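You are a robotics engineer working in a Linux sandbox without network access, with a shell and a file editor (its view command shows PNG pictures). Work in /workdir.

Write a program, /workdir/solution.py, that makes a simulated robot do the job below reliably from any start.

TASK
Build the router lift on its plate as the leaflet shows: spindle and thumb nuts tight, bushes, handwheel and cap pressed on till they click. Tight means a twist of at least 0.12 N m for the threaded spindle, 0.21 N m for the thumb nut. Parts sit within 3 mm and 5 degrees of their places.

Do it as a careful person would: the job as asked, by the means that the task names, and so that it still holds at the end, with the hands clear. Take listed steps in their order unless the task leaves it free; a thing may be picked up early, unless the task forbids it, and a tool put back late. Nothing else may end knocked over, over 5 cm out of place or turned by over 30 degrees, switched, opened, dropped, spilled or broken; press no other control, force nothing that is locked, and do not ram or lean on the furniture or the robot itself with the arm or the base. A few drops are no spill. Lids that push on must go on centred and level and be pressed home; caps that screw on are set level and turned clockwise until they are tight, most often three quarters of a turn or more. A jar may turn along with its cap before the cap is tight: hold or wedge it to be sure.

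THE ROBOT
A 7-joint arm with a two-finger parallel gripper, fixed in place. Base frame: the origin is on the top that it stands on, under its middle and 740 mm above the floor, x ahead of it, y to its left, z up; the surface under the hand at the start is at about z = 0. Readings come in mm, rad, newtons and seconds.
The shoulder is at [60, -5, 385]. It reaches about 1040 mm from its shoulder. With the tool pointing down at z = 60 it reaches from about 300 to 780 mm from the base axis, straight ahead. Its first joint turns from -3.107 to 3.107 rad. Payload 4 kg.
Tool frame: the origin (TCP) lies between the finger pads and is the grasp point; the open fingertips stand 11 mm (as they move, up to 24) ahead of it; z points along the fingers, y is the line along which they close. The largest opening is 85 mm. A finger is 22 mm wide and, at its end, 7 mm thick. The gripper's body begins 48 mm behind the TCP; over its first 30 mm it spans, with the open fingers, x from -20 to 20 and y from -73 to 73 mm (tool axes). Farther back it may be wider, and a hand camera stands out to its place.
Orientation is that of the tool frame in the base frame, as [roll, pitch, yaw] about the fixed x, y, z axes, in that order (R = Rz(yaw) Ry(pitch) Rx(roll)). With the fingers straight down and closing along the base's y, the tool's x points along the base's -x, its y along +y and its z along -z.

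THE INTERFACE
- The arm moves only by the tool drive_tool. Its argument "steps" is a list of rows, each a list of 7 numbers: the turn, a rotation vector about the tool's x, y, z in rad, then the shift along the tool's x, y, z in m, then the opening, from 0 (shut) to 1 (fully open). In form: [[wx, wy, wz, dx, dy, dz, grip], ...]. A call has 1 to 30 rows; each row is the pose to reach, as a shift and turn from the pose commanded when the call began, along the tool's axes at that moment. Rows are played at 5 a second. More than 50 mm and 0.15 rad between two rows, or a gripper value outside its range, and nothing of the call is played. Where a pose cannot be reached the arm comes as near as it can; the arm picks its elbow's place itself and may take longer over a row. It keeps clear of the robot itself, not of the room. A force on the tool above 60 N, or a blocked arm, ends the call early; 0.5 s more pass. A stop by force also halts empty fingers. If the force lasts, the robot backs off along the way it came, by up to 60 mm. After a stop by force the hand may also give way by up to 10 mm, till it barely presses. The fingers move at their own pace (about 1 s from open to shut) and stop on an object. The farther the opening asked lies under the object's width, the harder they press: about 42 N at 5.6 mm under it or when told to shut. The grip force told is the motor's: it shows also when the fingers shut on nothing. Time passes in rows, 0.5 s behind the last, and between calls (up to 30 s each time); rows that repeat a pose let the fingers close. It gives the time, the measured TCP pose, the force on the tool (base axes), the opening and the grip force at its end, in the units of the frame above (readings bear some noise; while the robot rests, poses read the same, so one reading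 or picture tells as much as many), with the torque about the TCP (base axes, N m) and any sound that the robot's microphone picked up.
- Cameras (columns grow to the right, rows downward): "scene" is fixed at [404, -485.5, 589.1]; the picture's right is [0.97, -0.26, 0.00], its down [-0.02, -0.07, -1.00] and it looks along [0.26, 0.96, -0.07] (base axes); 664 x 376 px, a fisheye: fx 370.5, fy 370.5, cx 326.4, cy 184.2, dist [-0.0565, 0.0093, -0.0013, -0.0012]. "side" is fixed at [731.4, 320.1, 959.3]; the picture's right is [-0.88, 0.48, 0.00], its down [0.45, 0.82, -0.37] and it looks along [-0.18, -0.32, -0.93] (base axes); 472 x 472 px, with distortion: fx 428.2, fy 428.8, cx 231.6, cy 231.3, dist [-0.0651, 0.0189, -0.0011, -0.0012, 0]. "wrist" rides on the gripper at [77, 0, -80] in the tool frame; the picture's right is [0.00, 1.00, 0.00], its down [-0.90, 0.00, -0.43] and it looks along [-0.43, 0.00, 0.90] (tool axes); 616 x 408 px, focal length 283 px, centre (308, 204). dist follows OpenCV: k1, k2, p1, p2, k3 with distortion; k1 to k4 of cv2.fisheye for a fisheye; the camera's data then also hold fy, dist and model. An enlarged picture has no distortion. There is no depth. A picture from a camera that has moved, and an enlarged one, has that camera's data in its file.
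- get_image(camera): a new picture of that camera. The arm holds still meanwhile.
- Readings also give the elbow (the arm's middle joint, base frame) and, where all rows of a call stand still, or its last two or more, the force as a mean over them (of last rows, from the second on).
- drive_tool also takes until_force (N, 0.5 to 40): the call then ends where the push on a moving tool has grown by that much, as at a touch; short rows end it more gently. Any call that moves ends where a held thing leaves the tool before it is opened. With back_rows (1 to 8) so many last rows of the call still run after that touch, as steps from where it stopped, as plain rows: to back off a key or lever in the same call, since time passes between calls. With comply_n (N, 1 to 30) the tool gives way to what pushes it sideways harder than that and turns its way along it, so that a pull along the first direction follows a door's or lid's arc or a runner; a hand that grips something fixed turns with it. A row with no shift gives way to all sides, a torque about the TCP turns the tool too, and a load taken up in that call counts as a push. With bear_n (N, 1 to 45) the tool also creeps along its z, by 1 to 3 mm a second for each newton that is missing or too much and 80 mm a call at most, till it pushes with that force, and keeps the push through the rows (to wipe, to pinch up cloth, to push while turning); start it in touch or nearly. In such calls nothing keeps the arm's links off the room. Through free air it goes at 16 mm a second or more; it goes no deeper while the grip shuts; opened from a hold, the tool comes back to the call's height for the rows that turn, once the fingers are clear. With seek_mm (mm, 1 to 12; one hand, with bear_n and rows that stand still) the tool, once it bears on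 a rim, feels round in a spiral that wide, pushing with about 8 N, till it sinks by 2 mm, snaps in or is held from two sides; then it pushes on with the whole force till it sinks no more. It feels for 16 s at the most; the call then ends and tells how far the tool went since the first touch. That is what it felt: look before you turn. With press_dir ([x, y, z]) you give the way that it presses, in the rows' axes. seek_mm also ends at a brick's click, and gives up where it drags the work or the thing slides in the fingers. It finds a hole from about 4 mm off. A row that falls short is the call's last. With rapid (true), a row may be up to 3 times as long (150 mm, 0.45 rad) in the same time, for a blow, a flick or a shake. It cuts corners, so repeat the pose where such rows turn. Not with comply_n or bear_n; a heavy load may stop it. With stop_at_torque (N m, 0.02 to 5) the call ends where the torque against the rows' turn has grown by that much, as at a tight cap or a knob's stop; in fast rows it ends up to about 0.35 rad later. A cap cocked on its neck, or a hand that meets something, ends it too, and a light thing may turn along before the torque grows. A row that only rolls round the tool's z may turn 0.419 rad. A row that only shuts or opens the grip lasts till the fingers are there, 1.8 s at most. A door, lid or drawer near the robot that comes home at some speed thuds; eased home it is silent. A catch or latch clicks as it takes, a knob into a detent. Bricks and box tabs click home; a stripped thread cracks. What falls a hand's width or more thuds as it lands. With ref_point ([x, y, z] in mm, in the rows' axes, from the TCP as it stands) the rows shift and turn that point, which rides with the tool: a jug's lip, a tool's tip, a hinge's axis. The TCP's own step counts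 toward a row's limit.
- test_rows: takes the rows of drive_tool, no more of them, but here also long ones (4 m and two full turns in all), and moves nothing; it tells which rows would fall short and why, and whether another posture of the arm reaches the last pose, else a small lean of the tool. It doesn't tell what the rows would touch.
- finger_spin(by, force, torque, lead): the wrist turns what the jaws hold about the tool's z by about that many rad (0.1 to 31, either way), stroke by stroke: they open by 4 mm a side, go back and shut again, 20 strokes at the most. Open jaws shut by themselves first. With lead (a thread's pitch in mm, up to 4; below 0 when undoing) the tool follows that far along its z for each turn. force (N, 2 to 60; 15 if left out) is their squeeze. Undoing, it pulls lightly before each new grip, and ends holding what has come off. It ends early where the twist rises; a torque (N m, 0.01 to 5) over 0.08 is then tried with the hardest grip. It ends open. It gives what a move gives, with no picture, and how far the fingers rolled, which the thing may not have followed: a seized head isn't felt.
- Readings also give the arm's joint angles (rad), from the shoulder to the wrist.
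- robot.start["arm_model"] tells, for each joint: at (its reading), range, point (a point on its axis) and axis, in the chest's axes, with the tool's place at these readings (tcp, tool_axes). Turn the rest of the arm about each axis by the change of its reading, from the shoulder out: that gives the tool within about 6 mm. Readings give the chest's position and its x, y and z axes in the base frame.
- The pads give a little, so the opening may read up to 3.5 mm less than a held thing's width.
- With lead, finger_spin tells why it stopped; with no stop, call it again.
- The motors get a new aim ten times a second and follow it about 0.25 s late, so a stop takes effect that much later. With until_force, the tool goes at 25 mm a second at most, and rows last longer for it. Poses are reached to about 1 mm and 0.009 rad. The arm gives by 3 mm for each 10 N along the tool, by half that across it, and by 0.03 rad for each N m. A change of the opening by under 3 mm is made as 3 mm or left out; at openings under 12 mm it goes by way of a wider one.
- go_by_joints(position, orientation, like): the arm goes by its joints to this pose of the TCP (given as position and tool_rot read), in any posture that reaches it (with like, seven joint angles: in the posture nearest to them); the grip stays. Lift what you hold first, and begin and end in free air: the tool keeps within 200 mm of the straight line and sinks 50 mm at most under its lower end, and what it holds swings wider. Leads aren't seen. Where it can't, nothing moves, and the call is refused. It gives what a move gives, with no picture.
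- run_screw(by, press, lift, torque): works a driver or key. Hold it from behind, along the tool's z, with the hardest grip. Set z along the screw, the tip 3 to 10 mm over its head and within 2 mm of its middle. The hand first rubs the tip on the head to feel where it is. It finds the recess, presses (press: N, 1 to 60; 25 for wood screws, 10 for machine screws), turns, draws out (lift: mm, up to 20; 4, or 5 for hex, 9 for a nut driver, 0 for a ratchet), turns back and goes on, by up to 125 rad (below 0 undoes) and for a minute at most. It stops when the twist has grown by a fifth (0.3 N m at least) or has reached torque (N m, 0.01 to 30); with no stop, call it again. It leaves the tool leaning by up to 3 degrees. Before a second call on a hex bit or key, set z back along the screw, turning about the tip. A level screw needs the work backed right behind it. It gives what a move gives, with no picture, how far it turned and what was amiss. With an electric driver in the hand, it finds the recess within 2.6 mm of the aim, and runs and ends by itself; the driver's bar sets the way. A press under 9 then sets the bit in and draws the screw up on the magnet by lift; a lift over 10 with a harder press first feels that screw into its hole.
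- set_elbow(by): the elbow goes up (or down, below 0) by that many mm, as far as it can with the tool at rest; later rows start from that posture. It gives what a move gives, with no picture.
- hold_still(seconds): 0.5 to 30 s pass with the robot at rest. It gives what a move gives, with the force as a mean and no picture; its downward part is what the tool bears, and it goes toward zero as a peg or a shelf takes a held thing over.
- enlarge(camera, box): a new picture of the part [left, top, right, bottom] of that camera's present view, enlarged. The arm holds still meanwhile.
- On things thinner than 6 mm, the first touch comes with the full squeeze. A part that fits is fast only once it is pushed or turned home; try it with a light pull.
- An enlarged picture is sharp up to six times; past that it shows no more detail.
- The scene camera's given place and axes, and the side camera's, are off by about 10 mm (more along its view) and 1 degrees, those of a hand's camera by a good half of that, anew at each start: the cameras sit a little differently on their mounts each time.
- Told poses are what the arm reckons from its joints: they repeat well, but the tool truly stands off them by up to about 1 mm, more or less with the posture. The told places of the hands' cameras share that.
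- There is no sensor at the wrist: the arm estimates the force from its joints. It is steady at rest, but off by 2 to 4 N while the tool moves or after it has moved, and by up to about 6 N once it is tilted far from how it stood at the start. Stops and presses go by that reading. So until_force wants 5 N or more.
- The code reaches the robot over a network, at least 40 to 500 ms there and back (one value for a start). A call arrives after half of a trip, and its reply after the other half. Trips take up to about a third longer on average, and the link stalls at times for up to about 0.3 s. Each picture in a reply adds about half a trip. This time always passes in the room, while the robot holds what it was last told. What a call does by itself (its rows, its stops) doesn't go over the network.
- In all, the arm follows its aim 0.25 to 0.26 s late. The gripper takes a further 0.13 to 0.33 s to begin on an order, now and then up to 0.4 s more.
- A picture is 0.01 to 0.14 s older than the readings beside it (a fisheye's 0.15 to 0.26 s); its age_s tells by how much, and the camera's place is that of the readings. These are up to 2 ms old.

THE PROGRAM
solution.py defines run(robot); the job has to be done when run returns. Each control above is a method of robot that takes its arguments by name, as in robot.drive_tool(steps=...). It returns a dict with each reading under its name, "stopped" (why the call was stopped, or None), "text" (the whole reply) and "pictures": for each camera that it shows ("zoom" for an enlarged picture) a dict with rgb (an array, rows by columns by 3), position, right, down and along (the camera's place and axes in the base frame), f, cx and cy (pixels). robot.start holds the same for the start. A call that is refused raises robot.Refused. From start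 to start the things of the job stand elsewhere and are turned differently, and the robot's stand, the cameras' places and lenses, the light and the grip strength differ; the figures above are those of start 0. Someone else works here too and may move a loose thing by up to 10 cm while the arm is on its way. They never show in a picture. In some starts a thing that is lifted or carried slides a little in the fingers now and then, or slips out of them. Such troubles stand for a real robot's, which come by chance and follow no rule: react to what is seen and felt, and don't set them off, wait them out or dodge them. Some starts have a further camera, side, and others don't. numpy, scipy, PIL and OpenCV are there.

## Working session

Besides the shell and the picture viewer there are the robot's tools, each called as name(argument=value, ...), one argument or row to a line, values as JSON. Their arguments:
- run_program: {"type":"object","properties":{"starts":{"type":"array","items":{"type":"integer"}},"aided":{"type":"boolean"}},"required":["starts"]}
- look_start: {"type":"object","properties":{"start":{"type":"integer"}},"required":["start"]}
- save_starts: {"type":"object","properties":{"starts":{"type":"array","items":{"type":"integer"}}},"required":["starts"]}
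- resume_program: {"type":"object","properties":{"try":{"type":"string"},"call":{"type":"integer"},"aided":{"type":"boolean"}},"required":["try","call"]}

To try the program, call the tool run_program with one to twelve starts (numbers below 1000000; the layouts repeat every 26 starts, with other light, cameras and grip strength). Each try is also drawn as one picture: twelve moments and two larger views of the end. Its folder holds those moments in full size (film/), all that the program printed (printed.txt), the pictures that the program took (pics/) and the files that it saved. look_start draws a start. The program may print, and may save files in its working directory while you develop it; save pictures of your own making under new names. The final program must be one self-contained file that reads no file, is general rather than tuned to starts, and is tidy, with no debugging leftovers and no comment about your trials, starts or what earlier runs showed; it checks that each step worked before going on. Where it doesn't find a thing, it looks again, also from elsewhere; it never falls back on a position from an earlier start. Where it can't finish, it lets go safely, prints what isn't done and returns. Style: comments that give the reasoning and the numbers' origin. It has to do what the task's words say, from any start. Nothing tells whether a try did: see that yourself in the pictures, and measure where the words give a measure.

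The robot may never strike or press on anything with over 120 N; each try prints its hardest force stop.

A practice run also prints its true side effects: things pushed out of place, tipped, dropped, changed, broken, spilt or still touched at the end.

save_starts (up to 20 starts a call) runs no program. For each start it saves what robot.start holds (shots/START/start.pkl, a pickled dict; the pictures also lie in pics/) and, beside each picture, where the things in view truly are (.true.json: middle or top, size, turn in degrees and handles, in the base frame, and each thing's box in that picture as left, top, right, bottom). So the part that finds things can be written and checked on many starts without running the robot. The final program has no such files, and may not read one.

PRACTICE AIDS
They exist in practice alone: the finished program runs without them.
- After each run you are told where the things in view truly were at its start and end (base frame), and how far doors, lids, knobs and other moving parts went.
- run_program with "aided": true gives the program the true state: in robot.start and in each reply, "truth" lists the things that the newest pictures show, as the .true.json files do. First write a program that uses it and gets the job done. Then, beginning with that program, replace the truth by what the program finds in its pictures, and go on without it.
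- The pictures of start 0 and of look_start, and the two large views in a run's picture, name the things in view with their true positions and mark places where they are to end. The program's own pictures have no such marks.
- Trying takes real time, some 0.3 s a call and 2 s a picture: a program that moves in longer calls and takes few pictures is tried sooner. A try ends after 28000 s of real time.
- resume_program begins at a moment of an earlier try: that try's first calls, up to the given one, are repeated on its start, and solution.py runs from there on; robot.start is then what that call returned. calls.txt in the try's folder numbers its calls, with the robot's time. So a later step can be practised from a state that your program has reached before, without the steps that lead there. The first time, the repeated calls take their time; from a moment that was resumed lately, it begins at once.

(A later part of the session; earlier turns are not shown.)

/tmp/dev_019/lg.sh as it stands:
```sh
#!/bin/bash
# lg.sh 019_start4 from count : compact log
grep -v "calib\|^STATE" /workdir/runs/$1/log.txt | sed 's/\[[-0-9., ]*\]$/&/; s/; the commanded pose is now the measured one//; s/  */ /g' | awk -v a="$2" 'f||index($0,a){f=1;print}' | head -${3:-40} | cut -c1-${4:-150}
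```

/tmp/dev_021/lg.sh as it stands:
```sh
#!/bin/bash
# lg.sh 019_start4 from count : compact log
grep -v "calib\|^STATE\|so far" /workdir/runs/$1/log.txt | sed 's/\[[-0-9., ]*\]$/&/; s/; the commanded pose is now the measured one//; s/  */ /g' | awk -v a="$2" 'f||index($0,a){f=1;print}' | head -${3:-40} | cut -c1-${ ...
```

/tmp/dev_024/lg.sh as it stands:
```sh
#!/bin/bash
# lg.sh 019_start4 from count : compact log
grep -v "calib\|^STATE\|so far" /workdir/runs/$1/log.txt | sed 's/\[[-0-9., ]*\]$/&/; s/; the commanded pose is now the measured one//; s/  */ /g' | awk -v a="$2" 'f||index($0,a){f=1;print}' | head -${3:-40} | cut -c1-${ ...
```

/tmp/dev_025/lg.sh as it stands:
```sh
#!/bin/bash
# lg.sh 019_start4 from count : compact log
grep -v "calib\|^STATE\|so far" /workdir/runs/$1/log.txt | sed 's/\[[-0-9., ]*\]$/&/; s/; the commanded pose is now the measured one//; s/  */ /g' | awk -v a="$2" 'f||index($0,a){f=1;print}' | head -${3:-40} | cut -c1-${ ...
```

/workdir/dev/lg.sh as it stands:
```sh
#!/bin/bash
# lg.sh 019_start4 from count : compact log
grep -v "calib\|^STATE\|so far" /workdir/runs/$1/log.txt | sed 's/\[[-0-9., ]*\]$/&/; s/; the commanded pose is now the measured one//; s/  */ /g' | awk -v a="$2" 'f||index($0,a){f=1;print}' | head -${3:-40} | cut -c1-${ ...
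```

run_program(
  starts=[52,53,54,55,56,57,58,60,61,62,63,64],
  aided=true,
)

```text
start 52: the program ran to its end; ended at 1613 s after 559 calls; force stops 0; side effects: none; picture: runs/025_start52/film.png
truly, at the start (base frame, mm): lift carriage middle [657.0, -241.0, 31.0], turned 135.0 degrees; lift bridge middle [576.0, 53.0, 33.0], turned 135.0 degrees; thrust bearing middle [675.0, -102.0, 26.0], turned 135.0 degrees; brass collar middle [718.0, -60.0, 29.0], turned 135.0 degrees; scale ring middle [456.0, 202.0, 24.0], turned 135.0 degrees; guide rod middle [304.0, 57.0, 79.0], turned 135.0 degrees; rubber buffer middle [725.0, -152.0, 24.0], turned 135.0 degrees; pillar tube middle [354.0, 106.0, 74.0], turned 135.0 degrees; pillar washer middle [399.0, 152.0, 33.0], turned 135.0 degrees; guide rod middle [262.0, 99.0, 79.0], turned 135.0 degrees; rubber buffer middle [774.0, -201.0, 24.0], turned 135.0 degrees; pillar tube middle [311.0, 149.0, 74.0], turned 135.0 degrees; pillar washer middle [357.0, 195.0, 33.0], turned 135.0 degrees; threaded spindle middle [219.0, 142.0, 92.0], turned 135.0 degrees; handwheel middle [403.0, 255.0, 37.0], turned 135.0 degrees; hub cap middle [350.0, 308.0, 28.0], turned 135.0 degrees
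truly, at the end (base frame, mm): lift carriage middle [495.0, -29.0, 69.0], turned 134.0 degrees; lift bridge middle [470.0, -53.0, 142.0], turned 135.0 degrees; thrust bearing middle [470.0, -53.0, 44.0], turned -171.0 degrees; brass collar middle [470.0, -53.0, 146.0], turned -173.0 degrees; scale ring middle [471.0, -53.0, 160.0], turned -179.0 degrees; guide rod middle [513.0, -96.0, 89.0], turned 122.0 degrees; rubber buffer middle [513.0, -96.0, 54.0], turned 149.0 degrees; pillar tube middle [544.0, -128.0, 83.0], turned 112.0 degrees; pillar washer middle [544.0, -128.0, 149.0], turned 97.0 degrees; guide rod middle [428.0, -10.0, 89.0], turned -160.0 degrees; rubber buffer middle [428.0, -11.0, 54.0], turned -119.0 degrees; pillar tube middle [395.0, 21.0, 83.0], turned -165.0 degrees; pillar washer middle [396.0, 21.0, 149.0], turned -169.0 degrees; threaded spindle middle [470.0, -53.0, 112.0], turned 141.0 degrees; handwheel middle [470.0, -53.0, 183.0], turned 144.0 degrees; hub cap middle [470.0, -53.0, 203.0], turned 133.0 degrees
DONE

start 53: the program ran to its end; ended at 1451 s after 546 calls; force stops 0; side effects: none; picture: runs/025_start53/film.png
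truly, at the start (base frame, mm): lift carriage middle [728.0, -170.0, 31.0], turned 135.0 degrees; lift bridge middle [647.0, 124.0, 33.0], turned 135.0 degrees; thrust bearing middle [746.0, -32.0, 26.0], turned 135.0 degrees; brass collar middle [788.0, 11.0, 29.0], turned 135.0 degrees; scale ring middle [527.0, 272.0, 24.0], turned 135.0 degrees; guide rod middle [375.0, 127.0, 79.0], turned 135.0 degrees; rubber buffer middle [796.0, -81.0, 24.0], turned 135.0 degrees; pillar tube middle [424.0, 177.0, 74.0], turned 135.0 degrees; pillar washer middle [470.0, 223.0, 33.0], turned 135.0 degrees; guide rod middle [332.0, 170.0, 79.0], turned 135.0 degrees; rubber buffer middle [845.0, -130.0, 24.0], turned 135.0 degrees; pillar tube middle [382.0, 219.0, 74.0], turned 135.0 degrees; pillar washer middle [428.0, 265.0, 33.0], turned 135.0 degrees; threaded spindle middle [290.0, 212.0, 92.0], turned 135.0 degrees; handwheel middle [474.0, 325.0, 37.0], turned 135.0 degrees; hub cap middle [421.0, 378.0, 28.0], turned 135.0 degrees
truly, at the end (base frame, mm): lift carriage middle [566.0, 42.0, 69.0], turned 134.0 degrees; lift bridge middle [541.0, 18.0, 142.0], turned 135.0 degrees; thrust bearing middle [541.0, 18.0, 44.0], turned -178.0 degrees; brass collar middle [541.0, 18.0, 146.0], turned 179.0 degrees; scale ring middle [541.0, 18.0, 160.0], turned 179.0 degrees; guide rod middle [583.0, -25.0, 89.0], turned 115.0 degrees; rubber buffer middle [583.0, -25.0, 54.0], turned 132.0 degrees; pillar tube middle [615.0, -57.0, 83.0], turned 112.0 degrees; pillar washer middle [615.0, -57.0, 149.0], turned 92.0 degrees; guide rod middle [499.0, 60.0, 89.0], turned 179.0 degrees; rubber buffer middle [499.0, 60.0, 54.0], turned -127.0 degrees; pillar tube middle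 [467.0, 92.0, 83.0], turned -169.0 degrees; pillar washer middle [467.0, 92.0, 149.0], turned -171.0 degrees; threaded spindle middle [541.0, 18.0, 112.0], turned 142.0 degrees; handwheel middle [541.0, 18.0, 183.0], turned 143.0 degrees; hub cap middle [541.0, 18.0, 204.0], turned 133.0 degrees
DONE

start 54: the program ran to its end; ended at 1551 s after 536 calls; force stops 0; side effects: none; picture: runs/025_start54/film.png
truly, at the start (base frame, mm): lift carriage middle [693.0, -134.0, 31.0], turned 135.0 degrees; lift bridge middle [612.0, 159.0, 33.0], turned 135.0 degrees; thrust bearing middle [711.0, 4.0, 26.0], turned 135.0 degrees; brass collar middle [753.0, 46.0, 29.0], turned 135.0 degrees; scale ring middle [491.0, 308.0, 24.0], turned 135.0 degrees; guide rod middle [339.0, 163.0, 79.0], turned 135.0 degrees; rubber buffer middle [760.0, -46.0, 24.0], turned 135.0 degrees; pillar tube middle [389.0, 212.0, 74.0], turned 135.0 degrees; pillar washer middle [435.0, 258.0, 33.0], turned 135.0 degrees; guide rod middle [297.0, 205.0, 79.0], turned 135.0 degrees; rubber buffer middle [810.0, -95.0, 24.0], turned 135.0 degrees; pillar tube middle [346.0, 255.0, 74.0], turned 135.0 degrees; pillar washer middle [392.0, 301.0, 33.0], turned 135.0 degrees; threaded spindle middle [254.0, 248.0, 92.0], turned 135.0 degrees; handwheel middle [438.0, 361.0, 37.0], turned 135.0 degrees; hub cap middle [385.0, 414.0, 28.0], turned 135.0 degrees
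truly, at the end (base frame, mm): lift carriage middle [530.0, 78.0, 69.0], turned 135.0 degrees; lift bridge middle [505.0, 54.0, 142.0], turned 135.0 degrees; thrust bearing middle [505.0, 53.0, 44.0], turned 180.0 degrees; brass collar middle [506.0, 54.0, 146.0], turned 174.0 degrees; scale ring middle [506.0, 54.0, 160.0], turned -175.0 degrees; guide rod middle [548.0, 11.0, 89.0], turned 103.0 degrees; rubber buffer middle [548.0, 11.0, 54.0], turned 135.0 degrees; pillar tube middle [580.0, -20.0, 83.0], turned 102.0 degrees; pillar washer middle [579.0, -22.0, 149.0], turned 112.0 degrees; guide rod middle [463.0, 96.0, 89.0], turned -176.0 degrees; rubber buffer middle [463.0, 95.0, 54.0], turned -130.0 degrees; pillar tube middle [431.0, 127.0, 83.0], turned -176.0 degrees; pillar washer middle [431.0, 127.0, 149.0], turned -179.0 degrees; threaded spindle middle [505.0, 53.0, 112.0], turned 134.0 degrees; handwheel middle [505.0, 53.0, 183.0], turned 135.0 degrees; hub cap middle [505.0, 53.0, 204.0], turned 126.0 degrees
DONE

start 55: the program ran to its end; ended at 1590 s after 547 calls; force stops 0; side effects: none; picture: runs/025_start55/film.png
truly, at the start (base frame, mm): lift carriage middle [693.0, -276.0, 31.0], turned 135.0 degrees; lift bridge middle [612.0, 18.0, 33.0], turned 135.0 degrees; thrust bearing middle [711.0, -138.0, 26.0], turned 135.0 degrees; brass collar middle [753.0, -95.0, 29.0], turned 135.0 degrees; scale ring middle [491.0, 166.0, 24.0], turned 135.0 degrees; guide rod middle [339.0, 21.0, 79.0], turned 135.0 degrees; rubber buffer middle [760.0, -187.0, 24.0], turned 135.0 degrees; pillar tube middle [389.0, 71.0, 74.0], turned 135.0 degrees; pillar washer middle [435.0, 117.0, 33.0], turned 135.0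 degrees; guide rod middle [297.0, 64.0, 79.0], turned 135.0 degrees; rubber buffer middle [810.0, -237.0, 24.0], turned 135.0 degrees; pillar tube middle [346.0, 113.0, 74.0], turned 135.0 degrees; pillar washer middle [392.0, 159.0, 33.0], turned 135.0 degrees; threaded spindle middle [255.0, 106.0, 92.0], turned 135.0 degrees; handwheel middle [438.0, 219.0, 37.0], turned 135.0 degrees; hub cap middle [385.0, 272.0, 28.0], turned 135.0 degrees
truly, at the end (base frame, mm): lift carriage middle [531.0, -65.0, 69.0], turned 134.0 degrees; lift bridge middle [506.0, -89.0, 142.0], turned 135.0 degrees; thrust bearing middle [506.0, -89.0, 44.0], turned -169.0 degrees; brass collar middle [506.0, -89.0, 146.0], turned -173.0 degrees; scale ring middle [506.0, -88.0, 160.0], turned -173.0 degrees; guide rod middle [548.0, -131.0, 89.0], turned 130.0 degrees; rubber buffer middle [548.0, -132.0, 54.0], turned 149.0 degrees; pillar tube middle [580.0, -163.0, 83.0], turned 122.0 degrees; pillar washer middle [580.0, -163.0, 149.0], turned 147.0 degrees; guide rod middle [464.0, -46.0, 89.0], turned -148.0 degrees; rubber buffer middle [464.0, -46.0, 54.0], turned -117.0 degrees; pillar tube middle [432.0, -15.0, 83.0], turned -157.0 degrees; pillar washer middle [432.0, -14.0, 149.0], turned -146.0 degrees; threaded spindle middle [506.0, -89.0, 112.0], turned 157.0 degrees; handwheel middle [506.0, -89.0, 183.0], turned 150.0 degrees; hub cap middle [506.0, -89.0, 204.0], turned 141.0 degrees
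DONE

start 56: the program ran to its end; ended at 1453 s after 532 calls; force stops 0; side effects: none; picture: runs/025_start56/film.png
truly, at the start (base frame, mm): lift carriage middle [728.0, -170.0, 31.0], turned 135.0 degrees; lift bridge middle [647.0, 124.0, 33.0], turned 135.0 degrees; thrust bearing middle [746.0, -32.0, 26.0], turned 135.0 degrees; brass collar middle [788.0, 11.0, 29.0], turned 135.0 degrees; scale ring middle [527.0, 272.0, 24.0], turned 135.0 degrees; guide rod middle [375.0, 127.0, 79.0], turned 135.0 degrees; rubber buffer middle [795.0, -81.0, 24.0], turned 135.0 degrees; pillar tube middle [424.0, 177.0, 74.0], turned 135.0 degrees; pillar washer middle [470.0, 223.0, 33.0], turned 135.0 degrees; guide rod middle [332.0, 170.0, 79.0], turned 135.0 degrees; rubber buffer middle [845.0, -131.0, 24.0], turned 135.0 degrees; pillar tube middle [382.0, 219.0, 74.0], turned 135.0 degrees; pillar washer middle [428.0, 265.0, 33.0], turned 135.0 degrees; threaded spindle middle [290.0, 212.0, 92.0], turned 135.0 degrees; handwheel middle [474.0, 325.0, 37.0], turned 135.0 degrees; hub cap middle [421.0, 378.0, 28.0], turned 135.0 degrees
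truly, at the end (base frame, mm): lift carriage middle [565.0, 42.0, 69.0], turned 135.0 degrees; lift bridge middle [541.0, 18.0, 142.0], turned 135.0 degrees; thrust bearing middle [541.0, 18.0, 44.0], turned -178.0 degrees; brass collar middle [541.0, 18.0, 146.0], turned 177.0 degrees; scale ring middle [541.0, 18.0, 160.0], turned 177.0 degrees; guide rod middle [583.0, -25.0, 89.0], turned 112.0 degrees; rubber buffer middle [583.0, -25.0, 54.0], turned 139.0 degrees; pillar tube middle [614.0, -57.0, 83.0], turned 109.0 degrees; pillar washer middle [615.0, -56.0, 149.0], turned 92.0 degrees; guide rod middle [498.0, 60.0, 89.0], turned 179.0 degrees; rubber buffer middle [498.0, 60.0, 54.0], turned -125.0 degrees; pillar tube middle [467.0, 92.0, 83.0], turned -169.0 degrees; pillar washer middle [467.0, 92.0, 149.0], turned -173.0 degrees; threaded spindle middle [541.0, 18.0, 112.0], turned 140.0 degrees; handwheel middle [541.0, 18.0, 183.0], turned 141.0 degrees; hub cap middle [541.0, 18.0, 203.0], turned 134.0 degrees
DONE

start 57: the program ran to its end; ended at 1541 s after 553 calls; force stops 0; side effects: none; picture: runs/025_start57/film.png
truly, at the start (base frame, mm): lift carriage middle [728.0, -240.0, 31.0], turned 135.0 degrees; lift bridge middle [647.0, 53.0, 33.0], turned 135.0 degrees; thrust bearing middle [746.0, -102.0, 26.0], turned 135.0 degrees; brass collar middle [788.0, -60.0, 29.0], turned 135.0 degrees; scale ring middle [527.0, 202.0, 24.0], turned 135.0 degrees; guide rod middle [375.0, 57.0, 79.0], turned 135.0 degrees; rubber buffer middle [796.0, -152.0, 24.0], turned 135.0 degrees; pillar tube middle [424.0, 106.0, 74.0], turned 135.0 degrees; pillar washer middle [470.0, 152.0, 33.0], turned 135.0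 degrees; guide rod middle [332.0, 99.0, 79.0], turned 135.0 degrees; rubber buffer middle [845.0, -201.0, 24.0], turned 135.0 degrees; pillar tube middle [382.0, 149.0, 74.0], turned 135.0 degrees; pillar washer middle [428.0, 195.0, 33.0], turned 135.0 degrees; threaded spindle middle [290.0, 142.0, 92.0], turned 135.0 degrees; handwheel middle [474.0, 255.0, 37.0], turned 135.0 degrees; hub cap middle [421.0, 308.0, 28.0], turned 135.0 degrees
truly, at the end (base frame, mm): lift carriage middle [566.0, -28.0, 69.0], turned 134.0 degrees; lift bridge middle [541.0, -52.0, 142.0], turned 135.0 degrees; thrust bearing middle [540.0, -52.0, 44.0], turned -173.0 degrees; brass collar middle [541.0, -52.0, 146.0], turned -174.0 degrees; scale ring middle [541.0, -52.0, 160.0], turned -178.0 degrees; guide rod middle [582.0, -95.0, 89.0], turned 146.0 degrees; rubber buffer middle [583.0, -95.0, 54.0], turned 148.0 degrees; pillar tube middle [614.0, -127.0, 83.0], turned 114.0 degrees; pillar washer middle [614.0, -128.0, 149.0], turned 86.0 degrees; guide rod middle [499.0, -9.0, 89.0], turned -134.0 degrees; rubber buffer middle [499.0, -9.0, 54.0], turned -136.0 degrees; pillar tube middle [468.0, 23.0, 83.0], turned -158.0 degrees; pillar washer middle [467.0, 22.0, 149.0], turned -155.0 degrees; threaded spindle middle [541.0, -52.0, 112.0], turned 153.0 degrees; handwheel middle [541.0, -52.0, 183.0], turned 149.0 degrees; hub cap middle [541.0, -52.0, 204.0], turned 149.0 degrees
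DONE

start 58: the program ran to its end; ended at 1994 s after 732 calls; force stops 0; side effects: none; picture: runs/025_start58/film.png
truly, at the start (base frame, mm): lift carriage middle [728.0, -170.0, 31.0], turned 135.0 degrees; lift bridge middle [647.0, 124.0, 33.0], turned 135.0 degrees; thrust bearing middle [746.0, -32.0, 26.0], turned 135.0 degrees; brass collar middle [788.0, 11.0, 29.0], turned 135.0 degrees; scale ring middle [527.0, 272.0, 24.0], turned 135.0 degrees; guide rod middle [375.0, 127.0, 79.0], turned 135.0 degrees; rubber buffer middle [796.0, -81.0, 24.0], turned 135.0 degrees; pillar tube middle [424.0, 177.0, 74.0], turned 135.0 degrees; pillar washer middle [470.0, 223.0, 33.0], turned 135.0 degrees; guide rod middle [332.0, 170.0, 79.0], turned 135.0 degrees; rubber buffer middle [845.0, -130.0, 24.0], turned 135.0 degrees; pillar tube middle [382.0, 219.0, 74.0], turned 135.0 degrees; pillar washer middle [428.0, 265.0, 33.0], turned 135.0 degrees; threaded spindle middle [290.0, 212.0, 92.0], turned 135.0 degrees; handwheel middle [474.0, 325.0, 37.0], turned 135.0 degrees; hub cap middle [421.0, 378.0, 28.0], turned 135.0 degrees
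truly, at the end (base frame, mm): lift carriage middle [565.0, 42.0, 69.0], turned 135.0 degrees; lift bridge middle [540.0, 18.0, 142.0], turned 135.0 degrees; thrust bearing middle [540.0, 18.0, 44.0], turned -178.0 degrees; brass collar middle [540.0, 18.0, 146.0], turned 178.0 degrees; scale ring middle [540.0, 18.0, 160.0], turned 178.0 degrees; guide rod middle [582.0, -25.0, 89.0], turned 144.0 degrees; rubber buffer middle [583.0, -25.0, 54.0], turned 135.0 degrees; pillar tube middle [614.0, -57.0, 83.0], turned 110.0 degrees; pillar washer middle [613.0, -57.0, 149.0], turned 157.0 degrees; guide rod middle [497.0, 60.0, 89.0], turned -13.0 degrees; rubber buffer middle [498.0, 60.0, 54.0], turned -128.0 degrees; pillar tube middle [466.0, 91.0, 83.0], turned -169.0 degrees; pillar washer middle [466.0, 92.0, 149.0], turned -108.0 degrees; threaded spindle middle [540.0, 18.0, 112.0], turned 143.0 degrees; handwheel middle [540.0, 18.0, 183.0], turned 142.0 degrees; hub cap middle [540.0, 18.0, 204.0], turned 132.0 degrees
DONE

start 60: the program ran to its end; ended at 1573 s after 535 calls; force stops 0; side effects: none; picture: runs/025_start60/film.png
truly, at the start (base frame, mm): lift carriage middle [728.0, -240.0, 31.0], turned 135.0 degrees; lift bridge middle [647.0, 53.0, 33.0], turned 135.0 degrees; thrust bearing middle [746.0, -102.0, 26.0], turned 135.0 degrees; brass collar middle [788.0, -60.0, 29.0], turned 135.0 degrees; scale ring middle [527.0, 202.0, 24.0], turned 135.0 degrees; guide rod middle [375.0, 57.0, 79.0], turned 135.0 degrees; rubber buffer middle [796.0, -152.0, 24.0], turned 135.0 degrees; pillar tube middle [424.0, 106.0, 74.0], turned 135.0 degrees; pillar washer middle [470.0, 152.0, 33.0], turned 135.0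 degrees; guide rod middle [332.0, 99.0, 79.0], turned 135.0 degrees; rubber buffer middle [845.0, -201.0, 24.0], turned 135.0 degrees; pillar tube middle [382.0, 149.0, 74.0], turned 135.0 degrees; pillar washer middle [428.0, 195.0, 33.0], turned 135.0 degrees; threaded spindle middle [290.0, 142.0, 92.0], turned 135.0 degrees; handwheel middle [474.0, 255.0, 37.0], turned 135.0 degrees; hub cap middle [421.0, 308.0, 28.0], turned 135.0 degrees
truly, at the end (base frame, mm): lift carriage middle [566.0, -29.0, 69.0], turned 135.0 degrees; lift bridge middle [541.0, -53.0, 142.0], turned 135.0 degrees; thrust bearing middle [541.0, -53.0, 44.0], turned -174.0 degrees; brass collar middle [542.0, -53.0, 146.0], turned -174.0 degrees; scale ring middle [542.0, -53.0, 160.0], turned -173.0 degrees; guide rod middle [583.0, -95.0, 89.0], turned 126.0 degrees; rubber buffer middle [584.0, -95.0, 54.0], turned 145.0 degrees; pillar tube middle [616.0, -127.0, 83.0], turned 117.0 degrees; pillar washer middle [615.0, -127.0, 149.0], turned 112.0 degrees; guide rod middle [499.0, -10.0, 89.0], turned -140.0 degrees; rubber buffer middle [499.0, -11.0, 54.0], turned -114.0 degrees; pillar tube middle [467.0, 21.0, 83.0], turned -159.0 degrees; pillar washer middle [467.0, 21.0, 149.0], turned -111.0 degrees; threaded spindle middle [541.0, -53.0, 112.0], turned 155.0 degrees; handwheel middle [541.0, -53.0, 183.0], turned 148.0 degrees; hub cap middle [541.0, -53.0, 204.0], turned 139.0 degrees
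DONE

start 61: the program ran to its end; ended at 1478 s after 536 calls; force stops 0; side effects: none; picture: runs/025_start61/film.png
truly, at the start (base frame, mm): lift carriage middle [728.0, -170.0, 31.0], turned 135.0 degrees; lift bridge middle [647.0, 124.0, 33.0], turned 135.0 degrees; thrust bearing middle [746.0, -32.0, 26.0], turned 135.0 degrees; brass collar middle [788.0, 11.0, 29.0], turned 135.0 degrees; scale ring middle [527.0, 272.0, 24.0], turned 135.0 degrees; guide rod middle [375.0, 127.0, 79.0], turned 135.0 degrees; rubber buffer middle [796.0, -81.0, 24.0], turned 135.0 degrees; pillar tube middle [424.0, 177.0, 74.0], turned 135.0 degrees; pillar washer middle [470.0, 223.0, 33.0], turned 135.0 degrees; guide rod middle [332.0, 170.0, 79.0], turned 135.0 degrees; rubber buffer middle [845.0, -130.0, 24.0], turned 135.0 degrees; pillar tube middle [382.0, 219.0, 74.0], turned 135.0 degrees; pillar washer middle [428.0, 265.0, 33.0], turned 135.0 degrees; threaded spindle middle [290.0, 212.0, 92.0], turned 135.0 degrees; handwheel middle [474.0, 325.0, 37.0], turned 135.0 degrees; hub cap middle [421.0, 378.0, 28.0], turned 135.0 degrees
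truly, at the end (base frame, mm): lift carriage middle [565.0, 42.0, 69.0], turned 135.0 degrees; lift bridge middle [540.0, 18.0, 142.0], turned 135.0 degrees; thrust bearing middle [540.0, 18.0, 44.0], turned -177.0 degrees; brass collar middle [541.0, 18.0, 146.0], turned 180.0 degrees; scale ring middle [541.0, 18.0, 160.0], turned 180.0 degrees; guide rod middle [583.0, -25.0, 89.0], turned 113.0 degrees; rubber buffer middle [584.0, -25.0, 54.0], turned 144.0 degrees; pillar tube middle [614.0, -57.0, 83.0], turned 114.0 degrees; pillar washer middle [615.0, -57.0, 149.0], turned 113.0 degrees; guide rod middle [498.0, 60.0, 89.0], turned -137.0 degrees; rubber buffer middle [498.0, 59.0, 54.0], turned -127.0 degrees; pillar tube middle [466.0, 91.0, 83.0], turned -168.0 degrees; pillar washer middle [467.0, 91.0, 149.0], turned -171.0 degrees; threaded spindle middle [541.0, 18.0, 112.0], turned 144.0 degrees; handwheel middle [541.0, 18.0, 183.0], turned 143.0 degrees; hub cap middle [541.0, 18.0, 204.0], turned 134.0 degrees
DONE

start 62: the program ran to its end; ended at 2850 s after 895 calls; force stops 0; side effects: none; picture: runs/025_start62/film.png
truly, at the start (base frame, mm): lift carriage middle [728.0, -241.0, 31.0], turned 135.0 degrees; lift bridge middle [647.0, 53.0, 33.0], turned 135.0 degrees; thrust bearing middle [746.0, -103.0, 26.0], turned 135.0 degrees; brass collar middle [788.0, -60.0, 29.0], turned 135.0 degrees; scale ring middle [527.0, 202.0, 24.0], turned 135.0 degrees; guide rod middle [375.0, 57.0, 79.0], turned 135.0 degrees; rubber buffer middle [795.0, -152.0, 24.0], turned 135.0 degrees; pillar tube middle [424.0, 106.0, 74.0], turned 135.0 degrees; pillar washer middle [470.0, 152.0, 33.0], turned 135.0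 degrees; guide rod middle [332.0, 99.0, 79.0], turned 135.0 degrees; rubber buffer middle [845.0, -202.0, 24.0], turned 135.0 degrees; pillar tube middle [382.0, 148.0, 74.0], turned 135.0 degrees; pillar washer middle [428.0, 194.0, 33.0], turned 135.0 degrees; threaded spindle middle [290.0, 141.0, 92.0], turned 135.0 degrees; handwheel middle [474.0, 255.0, 37.0], turned 135.0 degrees; hub cap middle [421.0, 308.0, 28.0], turned 135.0 degrees
truly, at the end (base frame, mm): lift carriage middle [564.0, -29.0, 69.0], turned 135.0 degrees; lift bridge middle [540.0, -53.0, 142.0], turned 135.0 degrees; thrust bearing middle [539.0, -53.0, 44.0], turned -172.0 degrees; brass collar middle [540.0, -53.0, 146.0], turned -176.0 degrees; scale ring middle [540.0, -53.0, 160.0], turned -175.0 degrees; guide rod middle [582.0, -96.0, 89.0], turned 150.0 degrees; rubber buffer middle [582.0, -96.0, 54.0], turned 151.0 degrees; pillar tube middle [613.0, -127.0, 83.0], turned 118.0 degrees; pillar washer middle [614.0, -127.0, 149.0], turned 114.0 degrees; guide rod middle [497.0, -11.0, 89.0], turned -128.0 degrees; rubber buffer middle [498.0, -11.0, 54.0], turned -120.0 degrees; pillar tube middle [465.0, 21.0, 83.0], turned -159.0 degrees; pillar washer middle [466.0, 21.0, 149.0], turned -150.0 degrees; threaded spindle middle [540.0, -53.0, 112.0], turned 150.0 degrees; handwheel middle [540.0, -53.0, 183.0], turned 149.0 degrees; hub cap middle [540.0, -53.0, 203.0], turned 141.0 degrees
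('FAILED', [(6, 'it is no longer where it was seen')])

start 63: the program ran to its end; ended at 1783 s after 627 calls; force stops 0; side effects: none; picture: runs/025_start63/film.png
truly, at the start (base frame, mm): lift carriage middle [728.0, -170.0, 31.0], turned 135.0 degrees; lift bridge middle [647.0, 124.0, 33.0], turned 135.0 degrees; thrust bearing middle [746.0, -32.0, 26.0], turned 135.0 degrees; brass collar middle [788.0, 11.0, 29.0], turned 135.0 degrees; scale ring middle [527.0, 272.0, 24.0], turned 135.0 degrees; guide rod middle [375.0, 127.0, 79.0], turned 135.0 degrees; rubber buffer middle [795.0, -81.0, 24.0], turned 135.0 degrees; pillar tube middle [424.0, 177.0, 74.0], turned 135.0 degrees; pillar washer middle [470.0, 223.0, 33.0], turned 135.0 degrees; guide rod middle [332.0, 170.0, 79.0], turned 135.0 degrees; rubber buffer middle [845.0, -131.0, 24.0], turned 135.0 degrees; pillar tube middle [382.0, 219.0, 74.0], turned 135.0 degrees; pillar washer middle [428.0, 265.0, 33.0], turned 135.0 degrees; threaded spindle middle [290.0, 212.0, 92.0], turned 135.0 degrees; handwheel middle [474.0, 325.0, 37.0], turned 135.0 degrees; hub cap middle [421.0, 378.0, 28.0], turned 135.0 degrees
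truly, at the end (base frame, mm): lift carriage middle [566.0, 42.0, 69.0], turned 134.0 degrees; lift bridge middle [647.0, 124.0, 33.0], turned 135.0 degrees; thrust bearing middle [541.0, 17.0, 44.0], turned -179.0 degrees; brass collar middle [788.0, 11.0, 29.0], turned 135.0 degrees; scale ring middle [527.0, 272.0, 24.0], turned 135.0 degrees; guide rod middle [583.0, -26.0, 89.0], turned 113.0 degrees; rubber buffer middle [583.0, -25.0, 54.0], turned 140.0 degrees; pillar tube middle [615.0, -57.0, 84.0], turned 112.0 degrees; pillar washer middle [470.0, 223.0, 33.0], turned 135.0 degrees; guide rod middle [499.0, 61.0, 89.0], turned -167.0 degrees; rubber buffer middle [498.0, 60.0, 54.0], turned -127.0 degrees; pillar tube middle [404.0, 63.0, 31.0], turned -42.0 degrees; pillar washer middle [428.0, 265.0, 33.0], turned 135.0 degrees; threaded spindle middle [541.0, 18.0, 112.0], turned 149.0 degrees; handwheel middle [474.0, 325.0, 37.0], turned 135.0 degrees; hub cap middle [421.0, 378.0, 28.0], turned 135.0 degrees
('FAILED', [(10, 'the arm stopped: stopped in row 19: the held thing left the tool; the commanded pose is now the measured one')])

start 64: the program ran to its end; ended at 1709 s after 544 calls; force stops 0; side effects: none; picture: runs/025_start64/film.png
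truly, at the start (base frame, mm): lift carriage middle [728.0, -241.0, 31.0], turned 135.0 degrees; lift bridge middle [647.0, 53.0, 33.0], turned 135.0 degrees; thrust bearing middle [746.0, -103.0, 26.0], turned 135.0 degrees; brass collar middle [788.0, -60.0, 29.0], turned 135.0 degrees; scale ring middle [527.0, 202.0, 24.0], turned 135.0 degrees; guide rod middle [375.0, 57.0, 79.0], turned 135.0 degrees; rubber buffer middle [795.0, -152.0, 24.0], turned 135.0 degrees; pillar tube middle [424.0, 106.0, 74.0], turned 135.0 degrees; pillar washer middle [470.0, 152.0, 33.0], turned 135.0 degrees; guide rod middle [332.0, 99.0, 79.0], turned 135.0 degrees; rubber buffer middle [845.0, -202.0, 24.0], turned 135.0 degrees; pillar tube middle [382.0, 148.0, 74.0], turned 135.0 degrees; pillar washer middle [428.0, 194.0, 33.0], turned 135.0 degrees; threaded spindle middle [290.0, 141.0, 92.0], turned 135.0 degrees; handwheel middle [474.0, 255.0, 37.0], turned 135.0 degrees; hub cap middle [421.0, 308.0, 28.0], turned 135.0 degrees
truly, at the end (base frame, mm): lift carriage middle [566.0, -29.0, 69.0], turned 134.0 degrees; lift bridge middle [541.0, -53.0, 142.0], turned 135.0 degrees; thrust bearing middle [541.0, -53.0, 44.0], turned -172.0 degrees; brass collar middle [542.0, -53.0, 146.0], turned -175.0 degrees; scale ring middle [542.0, -53.0, 160.0], turned -175.0 degrees; guide rod middle [583.0, -96.0, 89.0], turned 125.0 degrees; rubber buffer middle [584.0, -96.0, 54.0], turned 147.0 degrees; pillar tube middle [615.0, -128.0, 83.0], turned 118.0 degrees; pillar washer middle [615.0, -129.0, 149.0], turned 112.0 degrees; guide rod middle [499.0, -11.0, 89.0], turned -142.0 degrees; rubber buffer middle [499.0, -11.0, 54.0], turned -128.0 degrees;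 pillar tube middle [467.0, 20.0, 83.0], turned -158.0 degrees; pillar washer middle [468.0, 21.0, 149.0], turned -149.0 degrees; threaded spindle middle [541.0, -54.0, 112.0], turned 155.0 degrees; handwheel middle [541.0, -54.0, 183.0], turned 148.0 degrees; hub cap middle [541.0, -54.0, 204.0], turned 140.0 degrees
DONE
```

```bash
cd /workdir/runs; for d in 025_start*; do echo "== $d"; grep -n "TROUBLE\|FAILED\|left the tool\|thud" $d/log.txt | cut -c1-170 | head -30; done; grep -h "pressed" 025_start*/log.txt | awk '{print $4}' | sort -n | uniq -c | tr '\n' ';'
```

```text
== 025_start52
== 025_start53
== 025_start54
== 025_start55
== 025_start56
277:   <503 drive_tool> stopped in row 5: the held thing left the tool; the commanded pose is now the measured one [-0.073, 0.597, -0.164, 1.637, 0.117, 0.916, 0.651] [54
== 025_start57
== 025_start58
107:   <208 drive_tool> stopped in row 4: the held thing left the tool; the commanded pose is now the measured one [-0.049, 1.196, 0.192, 0.606, -0.216, 0.904, 0.073] [88
108:TROUBLE the arm stopped: stopped in row 4: the held thing left the tool; the commanded pose is now the measured one
114:   <219 drive_tool> stopped in row 5: the held thing left the tool; the commanded pose is now the measured one [-0.054, 1.306, 0.162, 0.658, -0.213, 0.737, 0.094] [88
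115:TROUBLE the arm stopped: stopped in row 5: the held thing left the tool; the commanded pose is now the measured one
122:   <236 drive_tool> stopped in row 5: the held thing left the tool; the commanded pose is now the measured one [-0.073, 1.194, 0.106, 0.609, -0.126, 0.894, 0.051] [88
123:TROUBLE the arm stopped: stopped in row 5: the held thing left the tool; the commanded pose is now the measured one
154:TROUBLE it finds no way in
192:TROUBLE it doesn't sit in its place
312:   <624 drive_tool> stopped in row 5: the held thing left the tool; the commanded pose is now the measured one [0.785, 0.822, 0.014, 1.864, -0.028, 0.456, 0.031] [377
313:TROUBLE the arm stopped: stopped in row 5: the held thing left the tool; the commanded pose is now the measured one
368:   <698 drive_tool> stopped in row 4: the held thing left the tool; the commanded pose is now the measured one [0.019, 0.59, -0.028, 1.66, 0.028, 0.89, 0.719] [538.6,
== 025_start60
== 025_start61
277:   <503 drive_tool> stopped in row 5: the held thing left the tool; the commanded pose is now the measured one [0.002, 0.588, -0.047, 1.644, 0.03, 0.908, 0.733] [540.
== 025_start62
78:TROUBLE it is no longer where it was seen
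110:TROUBLE it doesn't sit in its place
115:TROUBLE it doesn't sit in its place
126:TROUBLE it is no longer where it was seen
135:TROUBLE it is no longer where it was seen
146:TROUBLE it is no longer where it was seen
159:TROUBLE the fingers shut on nothing
171:TROUBLE the fingers shut on nothing
180:TROUBLE the fingers shut on nothing
185:TROUBLE the hand can't get at it
193:TROUBLE it is no longer where it was seen
204:TROUBLE it is no longer where it was seen
217:TROUBLE the fingers shut on nothing
228:TROUBLE it is no longer where it was seen
241:TROUBLE the fingers shut on nothing
250:TROUBLE the hand can't get at it
263:TROUBLE it is no longer where it was seen
264:FAILED 6 bush it is no longer where it was seen
== 025_start63
151:   <290 drive_tool> heard: thud [-0.063, 0.379, -0.328, 1.754, 0.131, 1.03, 1.255] [467.3, 77.2, 305.9]
152:   <290 drive_tool> stopped in row 19: the held thing left the tool; the commanded pose is now the measured one [-0.063, 0.379, -0.328, 1.754, 0.131, 1.03, 1.255] [46
153:TROUBLE the arm stopped: stopped in row 19: the held thing left the tool; the commanded pose is now the measured one
299:FAILED 10 pillar tube the arm stopped: stopped in row 19: the held thing left the tool; the commanded pose is now the measured one
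== 025_start64
     10 0.0;      3 17.5;      4 17.6;      5 17.7;      2 17.8;      2 17.9;      3 18.0;      1 18.1;      1 18.2;      1 18.3;      1 18.4;      1 18.5;      1 25.2;      3 25.9;      1 26.0;      4 26.1;      1 26.3;      1 26.5;
```

```bash
cd /workdir/dev; ./lg.sh 025_start62 "STEP 6" 70 170; echo ......; ./lg.sh 025_start63 "STEP 10" 90 170
```

```text
STEP 6 bush call 179 t 369.4 real 444 
[82] c184 leaflet
[83] c186 sight bush 0.988 [-0.761 1.133 -0.012]
[84] c186 grasps 26 26 14.609
[85] c186 plan 12.117 14.0 -2.49 0.3 9.951
[86] c188 sight bush 0.855 [-0.07 0.084 -0.027]
[87] c191 gripped 24.9 42.3 0.3 9.951 -2.49
[88] c194 held bush [0.968 0.863 0.863] [ 0.373 -0.162 -0.185] [-0.004 -0.003 0. ] 24.9
[89] c195 sight guide rod 0.821 [0.036 0.218 0.033]
[90] c197 entry False 120.795 [ 0.109 -0.038] [0.2 0.5 0.1]
[91] c198 down True 58.595 [-0.4 -1.4 -0.7]
 <199 drive_tool> the tool went since the first touch: [-2.5, 0.6, 0.1] [-0.241, 0.782, -0.023, 1.906, -0.328, 0.166, 0.569] [576.2, -94.5, 105.8]
[92] c199 seek 58.595 43.004 [-2.7 0.484] [-2.6 -4.7 9.9]
 <203 drive_tool> heard: snap [-0.058, 0.878, 0.206, 1.538, -0.227, 0.754, 0.367] [583.8, -94.5, 112.2]
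[93] c203 press 0.684 [-2.1 -0.5 3.1] True 13.9 0.0
[94] c204 pressed 18.0 0.1
[95] c208 seated bush 0.584 [ 1.442 -0.077 2.491]
[96] c210 seated bush 0.302 [ 1.012 1.122 -0.669]
[97] c212 seated bush 0.598 [0.575 0.475 2.992]
TROUBLE it doesn't sit in its place
[98] c215 sight bush 0.752 [ 2.053 1.141 -0.028]
[99] c217 seated bush 0.626 [1.456 0.317 2.439]
[100] c219 seated bush 0.323 [ 1.1 1.226 -0.826]
[101] c221 seated bush 0.598 [0.466 0.575 3.362]
TROUBLE it doesn't sit in its place
[102] c227 search 7 [59.622 59.523 58.618]
[103] c231 above [0.276 0.679 0.341 0.325 0.9 0.611 0.617 0.279 0.47 0.889 0.343]
[104] c231 beside 0.9 [-56.026 0.913 57.037] 0.169
[105] c237 above [0.461 0.346 0.428 0.609 0.575 0.515 0.445 0.421 0.321 0.415 0.32 ]
[106] c237 beside 0.609 [19.587 51.977 68.764] 1.64
[107] c241 above [0.533 0.589 0.637 0.431 0.453 0.501 0.64 0.553 0.558 0.543 0.485]
[108] c241 beside 0.64 [-21.009 55.661 65.632] 1.655
[109] c241 grasps 40 24 9.367
[110] c241 plan 9.367 14.0 2.596 0.002 10.259
[111] c244 sight bush 0.18 [-0.55 1.468 -0.229]
TROUBLE it is no longer where it was seen
[112] c250 above [1.166 0.643 1.142 0.758 1.093 1.022 0.696 1.142 0.643]
[113] c250 beside 1.166 [-57.59 1.803 54.788] 0.013
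[114] c257 search 7 [57.84 57.013 56.614]
[115] c261 above [1.203 1.224 0.681 0.682 1.23 1.024 1.186 0.821 0.995 1.224 0.682]
[116] c261 beside 1.23 [-57.873 1.513 53.759] 0.042
[117] c261 grasps 420 206 12.617
[118] c261 plan 12.617 14.0 -2.54 0.002 9.922
[119] c266 sight bush 0.152 [0.083 0.049 0.03 ]
TROUBLE it is no longer where it was seen
[120] c273 search 7 [60.354 59.179 58.761]
[121] c277 above [1.029 0.673 0.369 1.063 0.694 0.933 0.77 0.962 0.816 0.708 1.022]
[122] c277 beside 1.063 [-57.24 1.815 54.986] 0.01
[123] c281 above [0.328 0.275 0.291 0.442 0.34 0.294 0.487 0.375 0.388 0.42 0.328]
[124] c281 beside 0.487 [58.139 0.085 45.439] 3.046
[125] c285 above [0.375 0.345 0.725 0.368 0.405 0.391 0.364 0.572 0.498 0.444 0.369]
[126] c285 beside 0.725 [ 9.85 56.731 72.086] 1.481
[127] c285 grasps 420 179 12.617
[128] c285 plan 10.867 14.0 -3.04 0.002 9.922
[129] c288 sight bush 0.168 [ 0.943 -0.183 0.142]
TROUBLE it is no longer where it was seen
[130] c292 sight bush 0.385 [-0.788 0.072 -0.019]
[131] c297 search 7 [57.049 56.703 54.938]
[132] c303 above [0.423 0.443 0.494 0.506 0.529 0.571 0.602 0.432 0.837 0.875 0.876]
[133] c303 beside 0.875 [-59.203 2.128 53.242] 0.18
[134] c307 above [0.491 0.297 0.432 0.37 0.397 0.469 0.405 0.316 0.504 0.349 0.369]
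[135] c307 beside 0.432 [20.52 33.347 69.734] 1.557
[136] c311 above [0.419 0.449 0.504 0.648 0.479 0.638 0.441 0.56 0.531 0.485 0.478]
[137] c311 beside 0.648 [-20.598 55.55 66.47 ] 1.657
[138] c311 grasps 40 13 10.117
[139] c311 plan 9.875 14.0 2.859 0.318 13.695
[140] c314 sight bush 0.257 [ 2.279 -0.709 -0.473]
[141] c317 gripped 11.6 41.0 0.318 13.695 -3.424
TROUBLE the fingers shut on nothing
[142] c324 search 7 [55.501 55.46 53.678]
......
STEP 10 pillar tube call 276 t 671.5 real 997 
[125] c281 leaflet
[126] c283 sight pillar tube 0.909 [-0.701 2.997 0.032]
[127] c283 grasps 42 42 49.375
[128] c283 plan 49.375 14.0 -1.748 -0.0 22.0
[129] c285 sight pillar tube 0.935 [0.404 0.007 0.046]
[130] c288 gripped 17.5 36.6 -0.0 22.0 -1.748
 <290 drive_tool> heard: thud [-0.063, 0.379, -0.328, 1.754, 0.131, 1.03, 1.255] [467.3, 77.2, 305.9]
 <290 drive_tool> stopped in row 19: the held thing left the tool [-0.063, 0.379, -0.328, 1.754, 0.131, 1.03, 1.255] [467.3, 77.2, 305.9]
TROUBLE the arm stopped: stopped in row 19: the held thing left the tool
[131] c294 sight pillar tube 0.439 [-0.14 3.28 -0.012]
[132] c299 search 5 [68.345 63.907 60.583]
[133] c303 above [0.983 1.01 1.018 1.012 1.018 1.08 0.884 1.006 1.01 ]
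[134] c303 beside 1.08 [128.261 66.18 12.233] 1.771
[135] c307 above [0.349 0.315 0.284 0.338 0.729 0.391 0.31 0.544]
[136] c307 beside 0.729 [ 88.092 52.431 125.034] 1.569
[137] c307 grasps 80 0 6.617
[138] c310 drag False -8.047 30 -0.381 0.0 [ 0.4 -0.8 -0.6]
[139] c310 dragged [-0.487 0.119 -8.047] [ 0.4 -0.8 -0.6]
[140] c316 above [1.071 1.008 1.054 1.039 0.867 1.039 0.619]
[141] c316 beside 1.071 [128.34 66.007 12.227] 1.372
[142] c321 search 6 [70.246 63.683 60.189]
[143] c327 above [0.965 1.004 1.027 0.957 0.698 0.956 1.129 1.022 0.998]
[144] c327 beside 1.129 [128.482 66.116 12.162] 1.37
[145] c331 above [0.325 0.708 0.849 0.351 1.019 0.778 0.344 0.355]
[146] c331 beside 1.019 [ 64.617 55.419 116.673] 1.47
[147] c331 grasps 80 0 6.617
[148] c334 drag False -8.126 30 -0.381 0.0 [ 0.6 -1.2 -1.9]
[149] c334 dragged [-0.478 -0.383 -8.126] [ 0.6 -1.2 -1.9]
[150] c340 above [0.884 0.946 0.948 0.86 0.933 0.967 0.666]
[151] c340 beside 0.967 [128.322 66.04 12.446] 1.371
[152] c345 search 5 [66.847 62.886 58.436]
[153] c349 above [1.097 1.083 1.112 1.127 1.127 1.149 0.923 1.131 1.12 ]
[154] c349 beside 1.149 [128.6 66.309 12.505] 1.768
[155] c353 above [0.383 0.418 0.363 0.701 0.461 0.517 0.367]
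[156] c353 beside 0.701 [ 87.821 52.565 124.287] 1.57
[157] c353 grasps 80 0 7.375
[158] c356 drag False -7.705 30 -0.381 0.0 [ 1.3 -2. 0.2]
[159] c356 dragged [-0.158 -0.233 -7.705] [ 1.3 -2. 0.2]
[160] c362 above [0.979 0.976 0.984 0.871 0.873 1.017 0.644]
[161] c362 beside 1.017 [128.666 65.987 12.472] 1.375
[162] c367 search 5 [68.218 60.505 60.26 ]
[163] c371 above [1.095 1.114 1.058 1.114 1.099 1.118 0.955 1.11 1.108]
[164] c371 beside 1.118 [128.52 66.154 12.207] 1.771
[165] c371 grasps 80 0 6.617
[166] c374 drag False -8.025 30 -0.381 0.0 [-0.2 -1.3 -0.4]
[167] c374 dragged [-0.624 -0.384 -8.025] [-0.2 -1.3 -0.4]
[168] c380 above [0.855 0.846 0.827 0.847 0.782 0.88 0.495]
[169] c380 beside 0.88 [128.519 66.117 12.663] 1.373
[170] c385 search 5 [69.554 63.553 60.765]
[171] c389 above [0.902 0.99 0.975 0.95 0.961 0.957 0.869 0.964 0.956]
[172] c389 beside 0.99 [128.629 66.184 12.509] 1.371
[173] c389 grasps 80 0 6.617
[174] c394 drag False -8.152 30 -0.381 0.0 [ 0. -1.8 -1.4]
[175] c394 dragged [ 0.574 0.059 -8.152] [ 0. -1.8 -1.4]
[176] c400 above [1.07 0.883 1.017 0.305 1.043 0.594 0.646]
[177] c400 beside 1.07 [128.515 65.912 12.39 ] 1.37
[178] c405 search 6 [70.359 66.419 63.406]
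[179] c409 above [1.066 1.06 1.164 1.044 0.911 0.854 0.989 1.134 1.142]
[180] c409 beside 1.164 [128.586 66.181 12.272] 1.369
[181] c413 above [0.388 0.426 1.003 0.484 0.322 0.379 0.48 0.591]
[182] c413 beside 1.003 [ 64.782 55.245 116.577] 1.672
[183] c413 grasps 80 0 6.617
[184] c416 drag False -7.783 30 -0.381 0.0 [ 1.4 -0.5 -1.1]
[185] c416 dragged [-0.259 -0.513 -7.783] [ 1.4 -0.5 -1.1]
[186] c422 above [1.039 1.058 1.048 1.05 0.936 1.067 0.546]
[187] c422 beside 1.067 [128.453 66.127 12.384] 1.372
[188] c427 search 6 [70.208 62.687 62.544]
[189] c431 above [1.041 0.985 1.007 1.031 1.017 0.899 1.002 0.765 1.012]
[190] c431 beside 1.041 [128.294 65.907 12.322] 1.373
[191] c437 above [0.599 0.327 0.343 0.524 0.661 0.542 1.005 0.299 0.999]
[192] c437 beside 1.005 [121.86 56.16 14.35] 1.374
[193] c437 grasps 80 0 6.617
[194] c440 drag False -7.554 30 -0.381 0.0 [ 0.2 -2.6 -1.5]
[195] c440 dragged [-0.259 -0.895 -7.554] [ 0.2 -2.6 -1.5]
[196] c446 above [0.966 0.96 0.983 1.015 0.921 0.965 0.275]
[197] c446 beside 1.015 [128.583 66.011 13.049] 1.771
[198] c451 search 5 [69.565 64.634 61.026]
[199] c455 above [1.017 1.068 1.062 1.066 1.023 0.903 1.07 1.092 1.072]
[200] c455 beside 1.092 [128.358 66.166 12.22 ] 1.371
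[201] c459 above [0.377 0.766 0.912 0.323 0.562 0.776 0.488]
[202] c459 beside 0.912 [ 96.052 79.624 156.231] 1.616
[203] c459 grasps 80 0 6.617
[204] c462 drag False -8.184 30 -0.381 0.0 [-0.8 -1.8 -0.9]
[205] c462 dragged [-0.129 0.54 -8.184] [-0.8 -1.8 -0.9]
[206] c468 above [1.03 1.041 1.054 1.038 0.36 0.91 0.631]
[207] c468 beside 1.054 [128.719 66.138 12.379] 1.376
[208] c473 search 5 [68.719 61.632 59.175]
[209] c477 above [1.096 1.164 1.172 1.106 1.197 1.112 0.884 0.867 1.114]
[210] c477 beside 1.197 [128.745 65.97 12.191] 1.37
```

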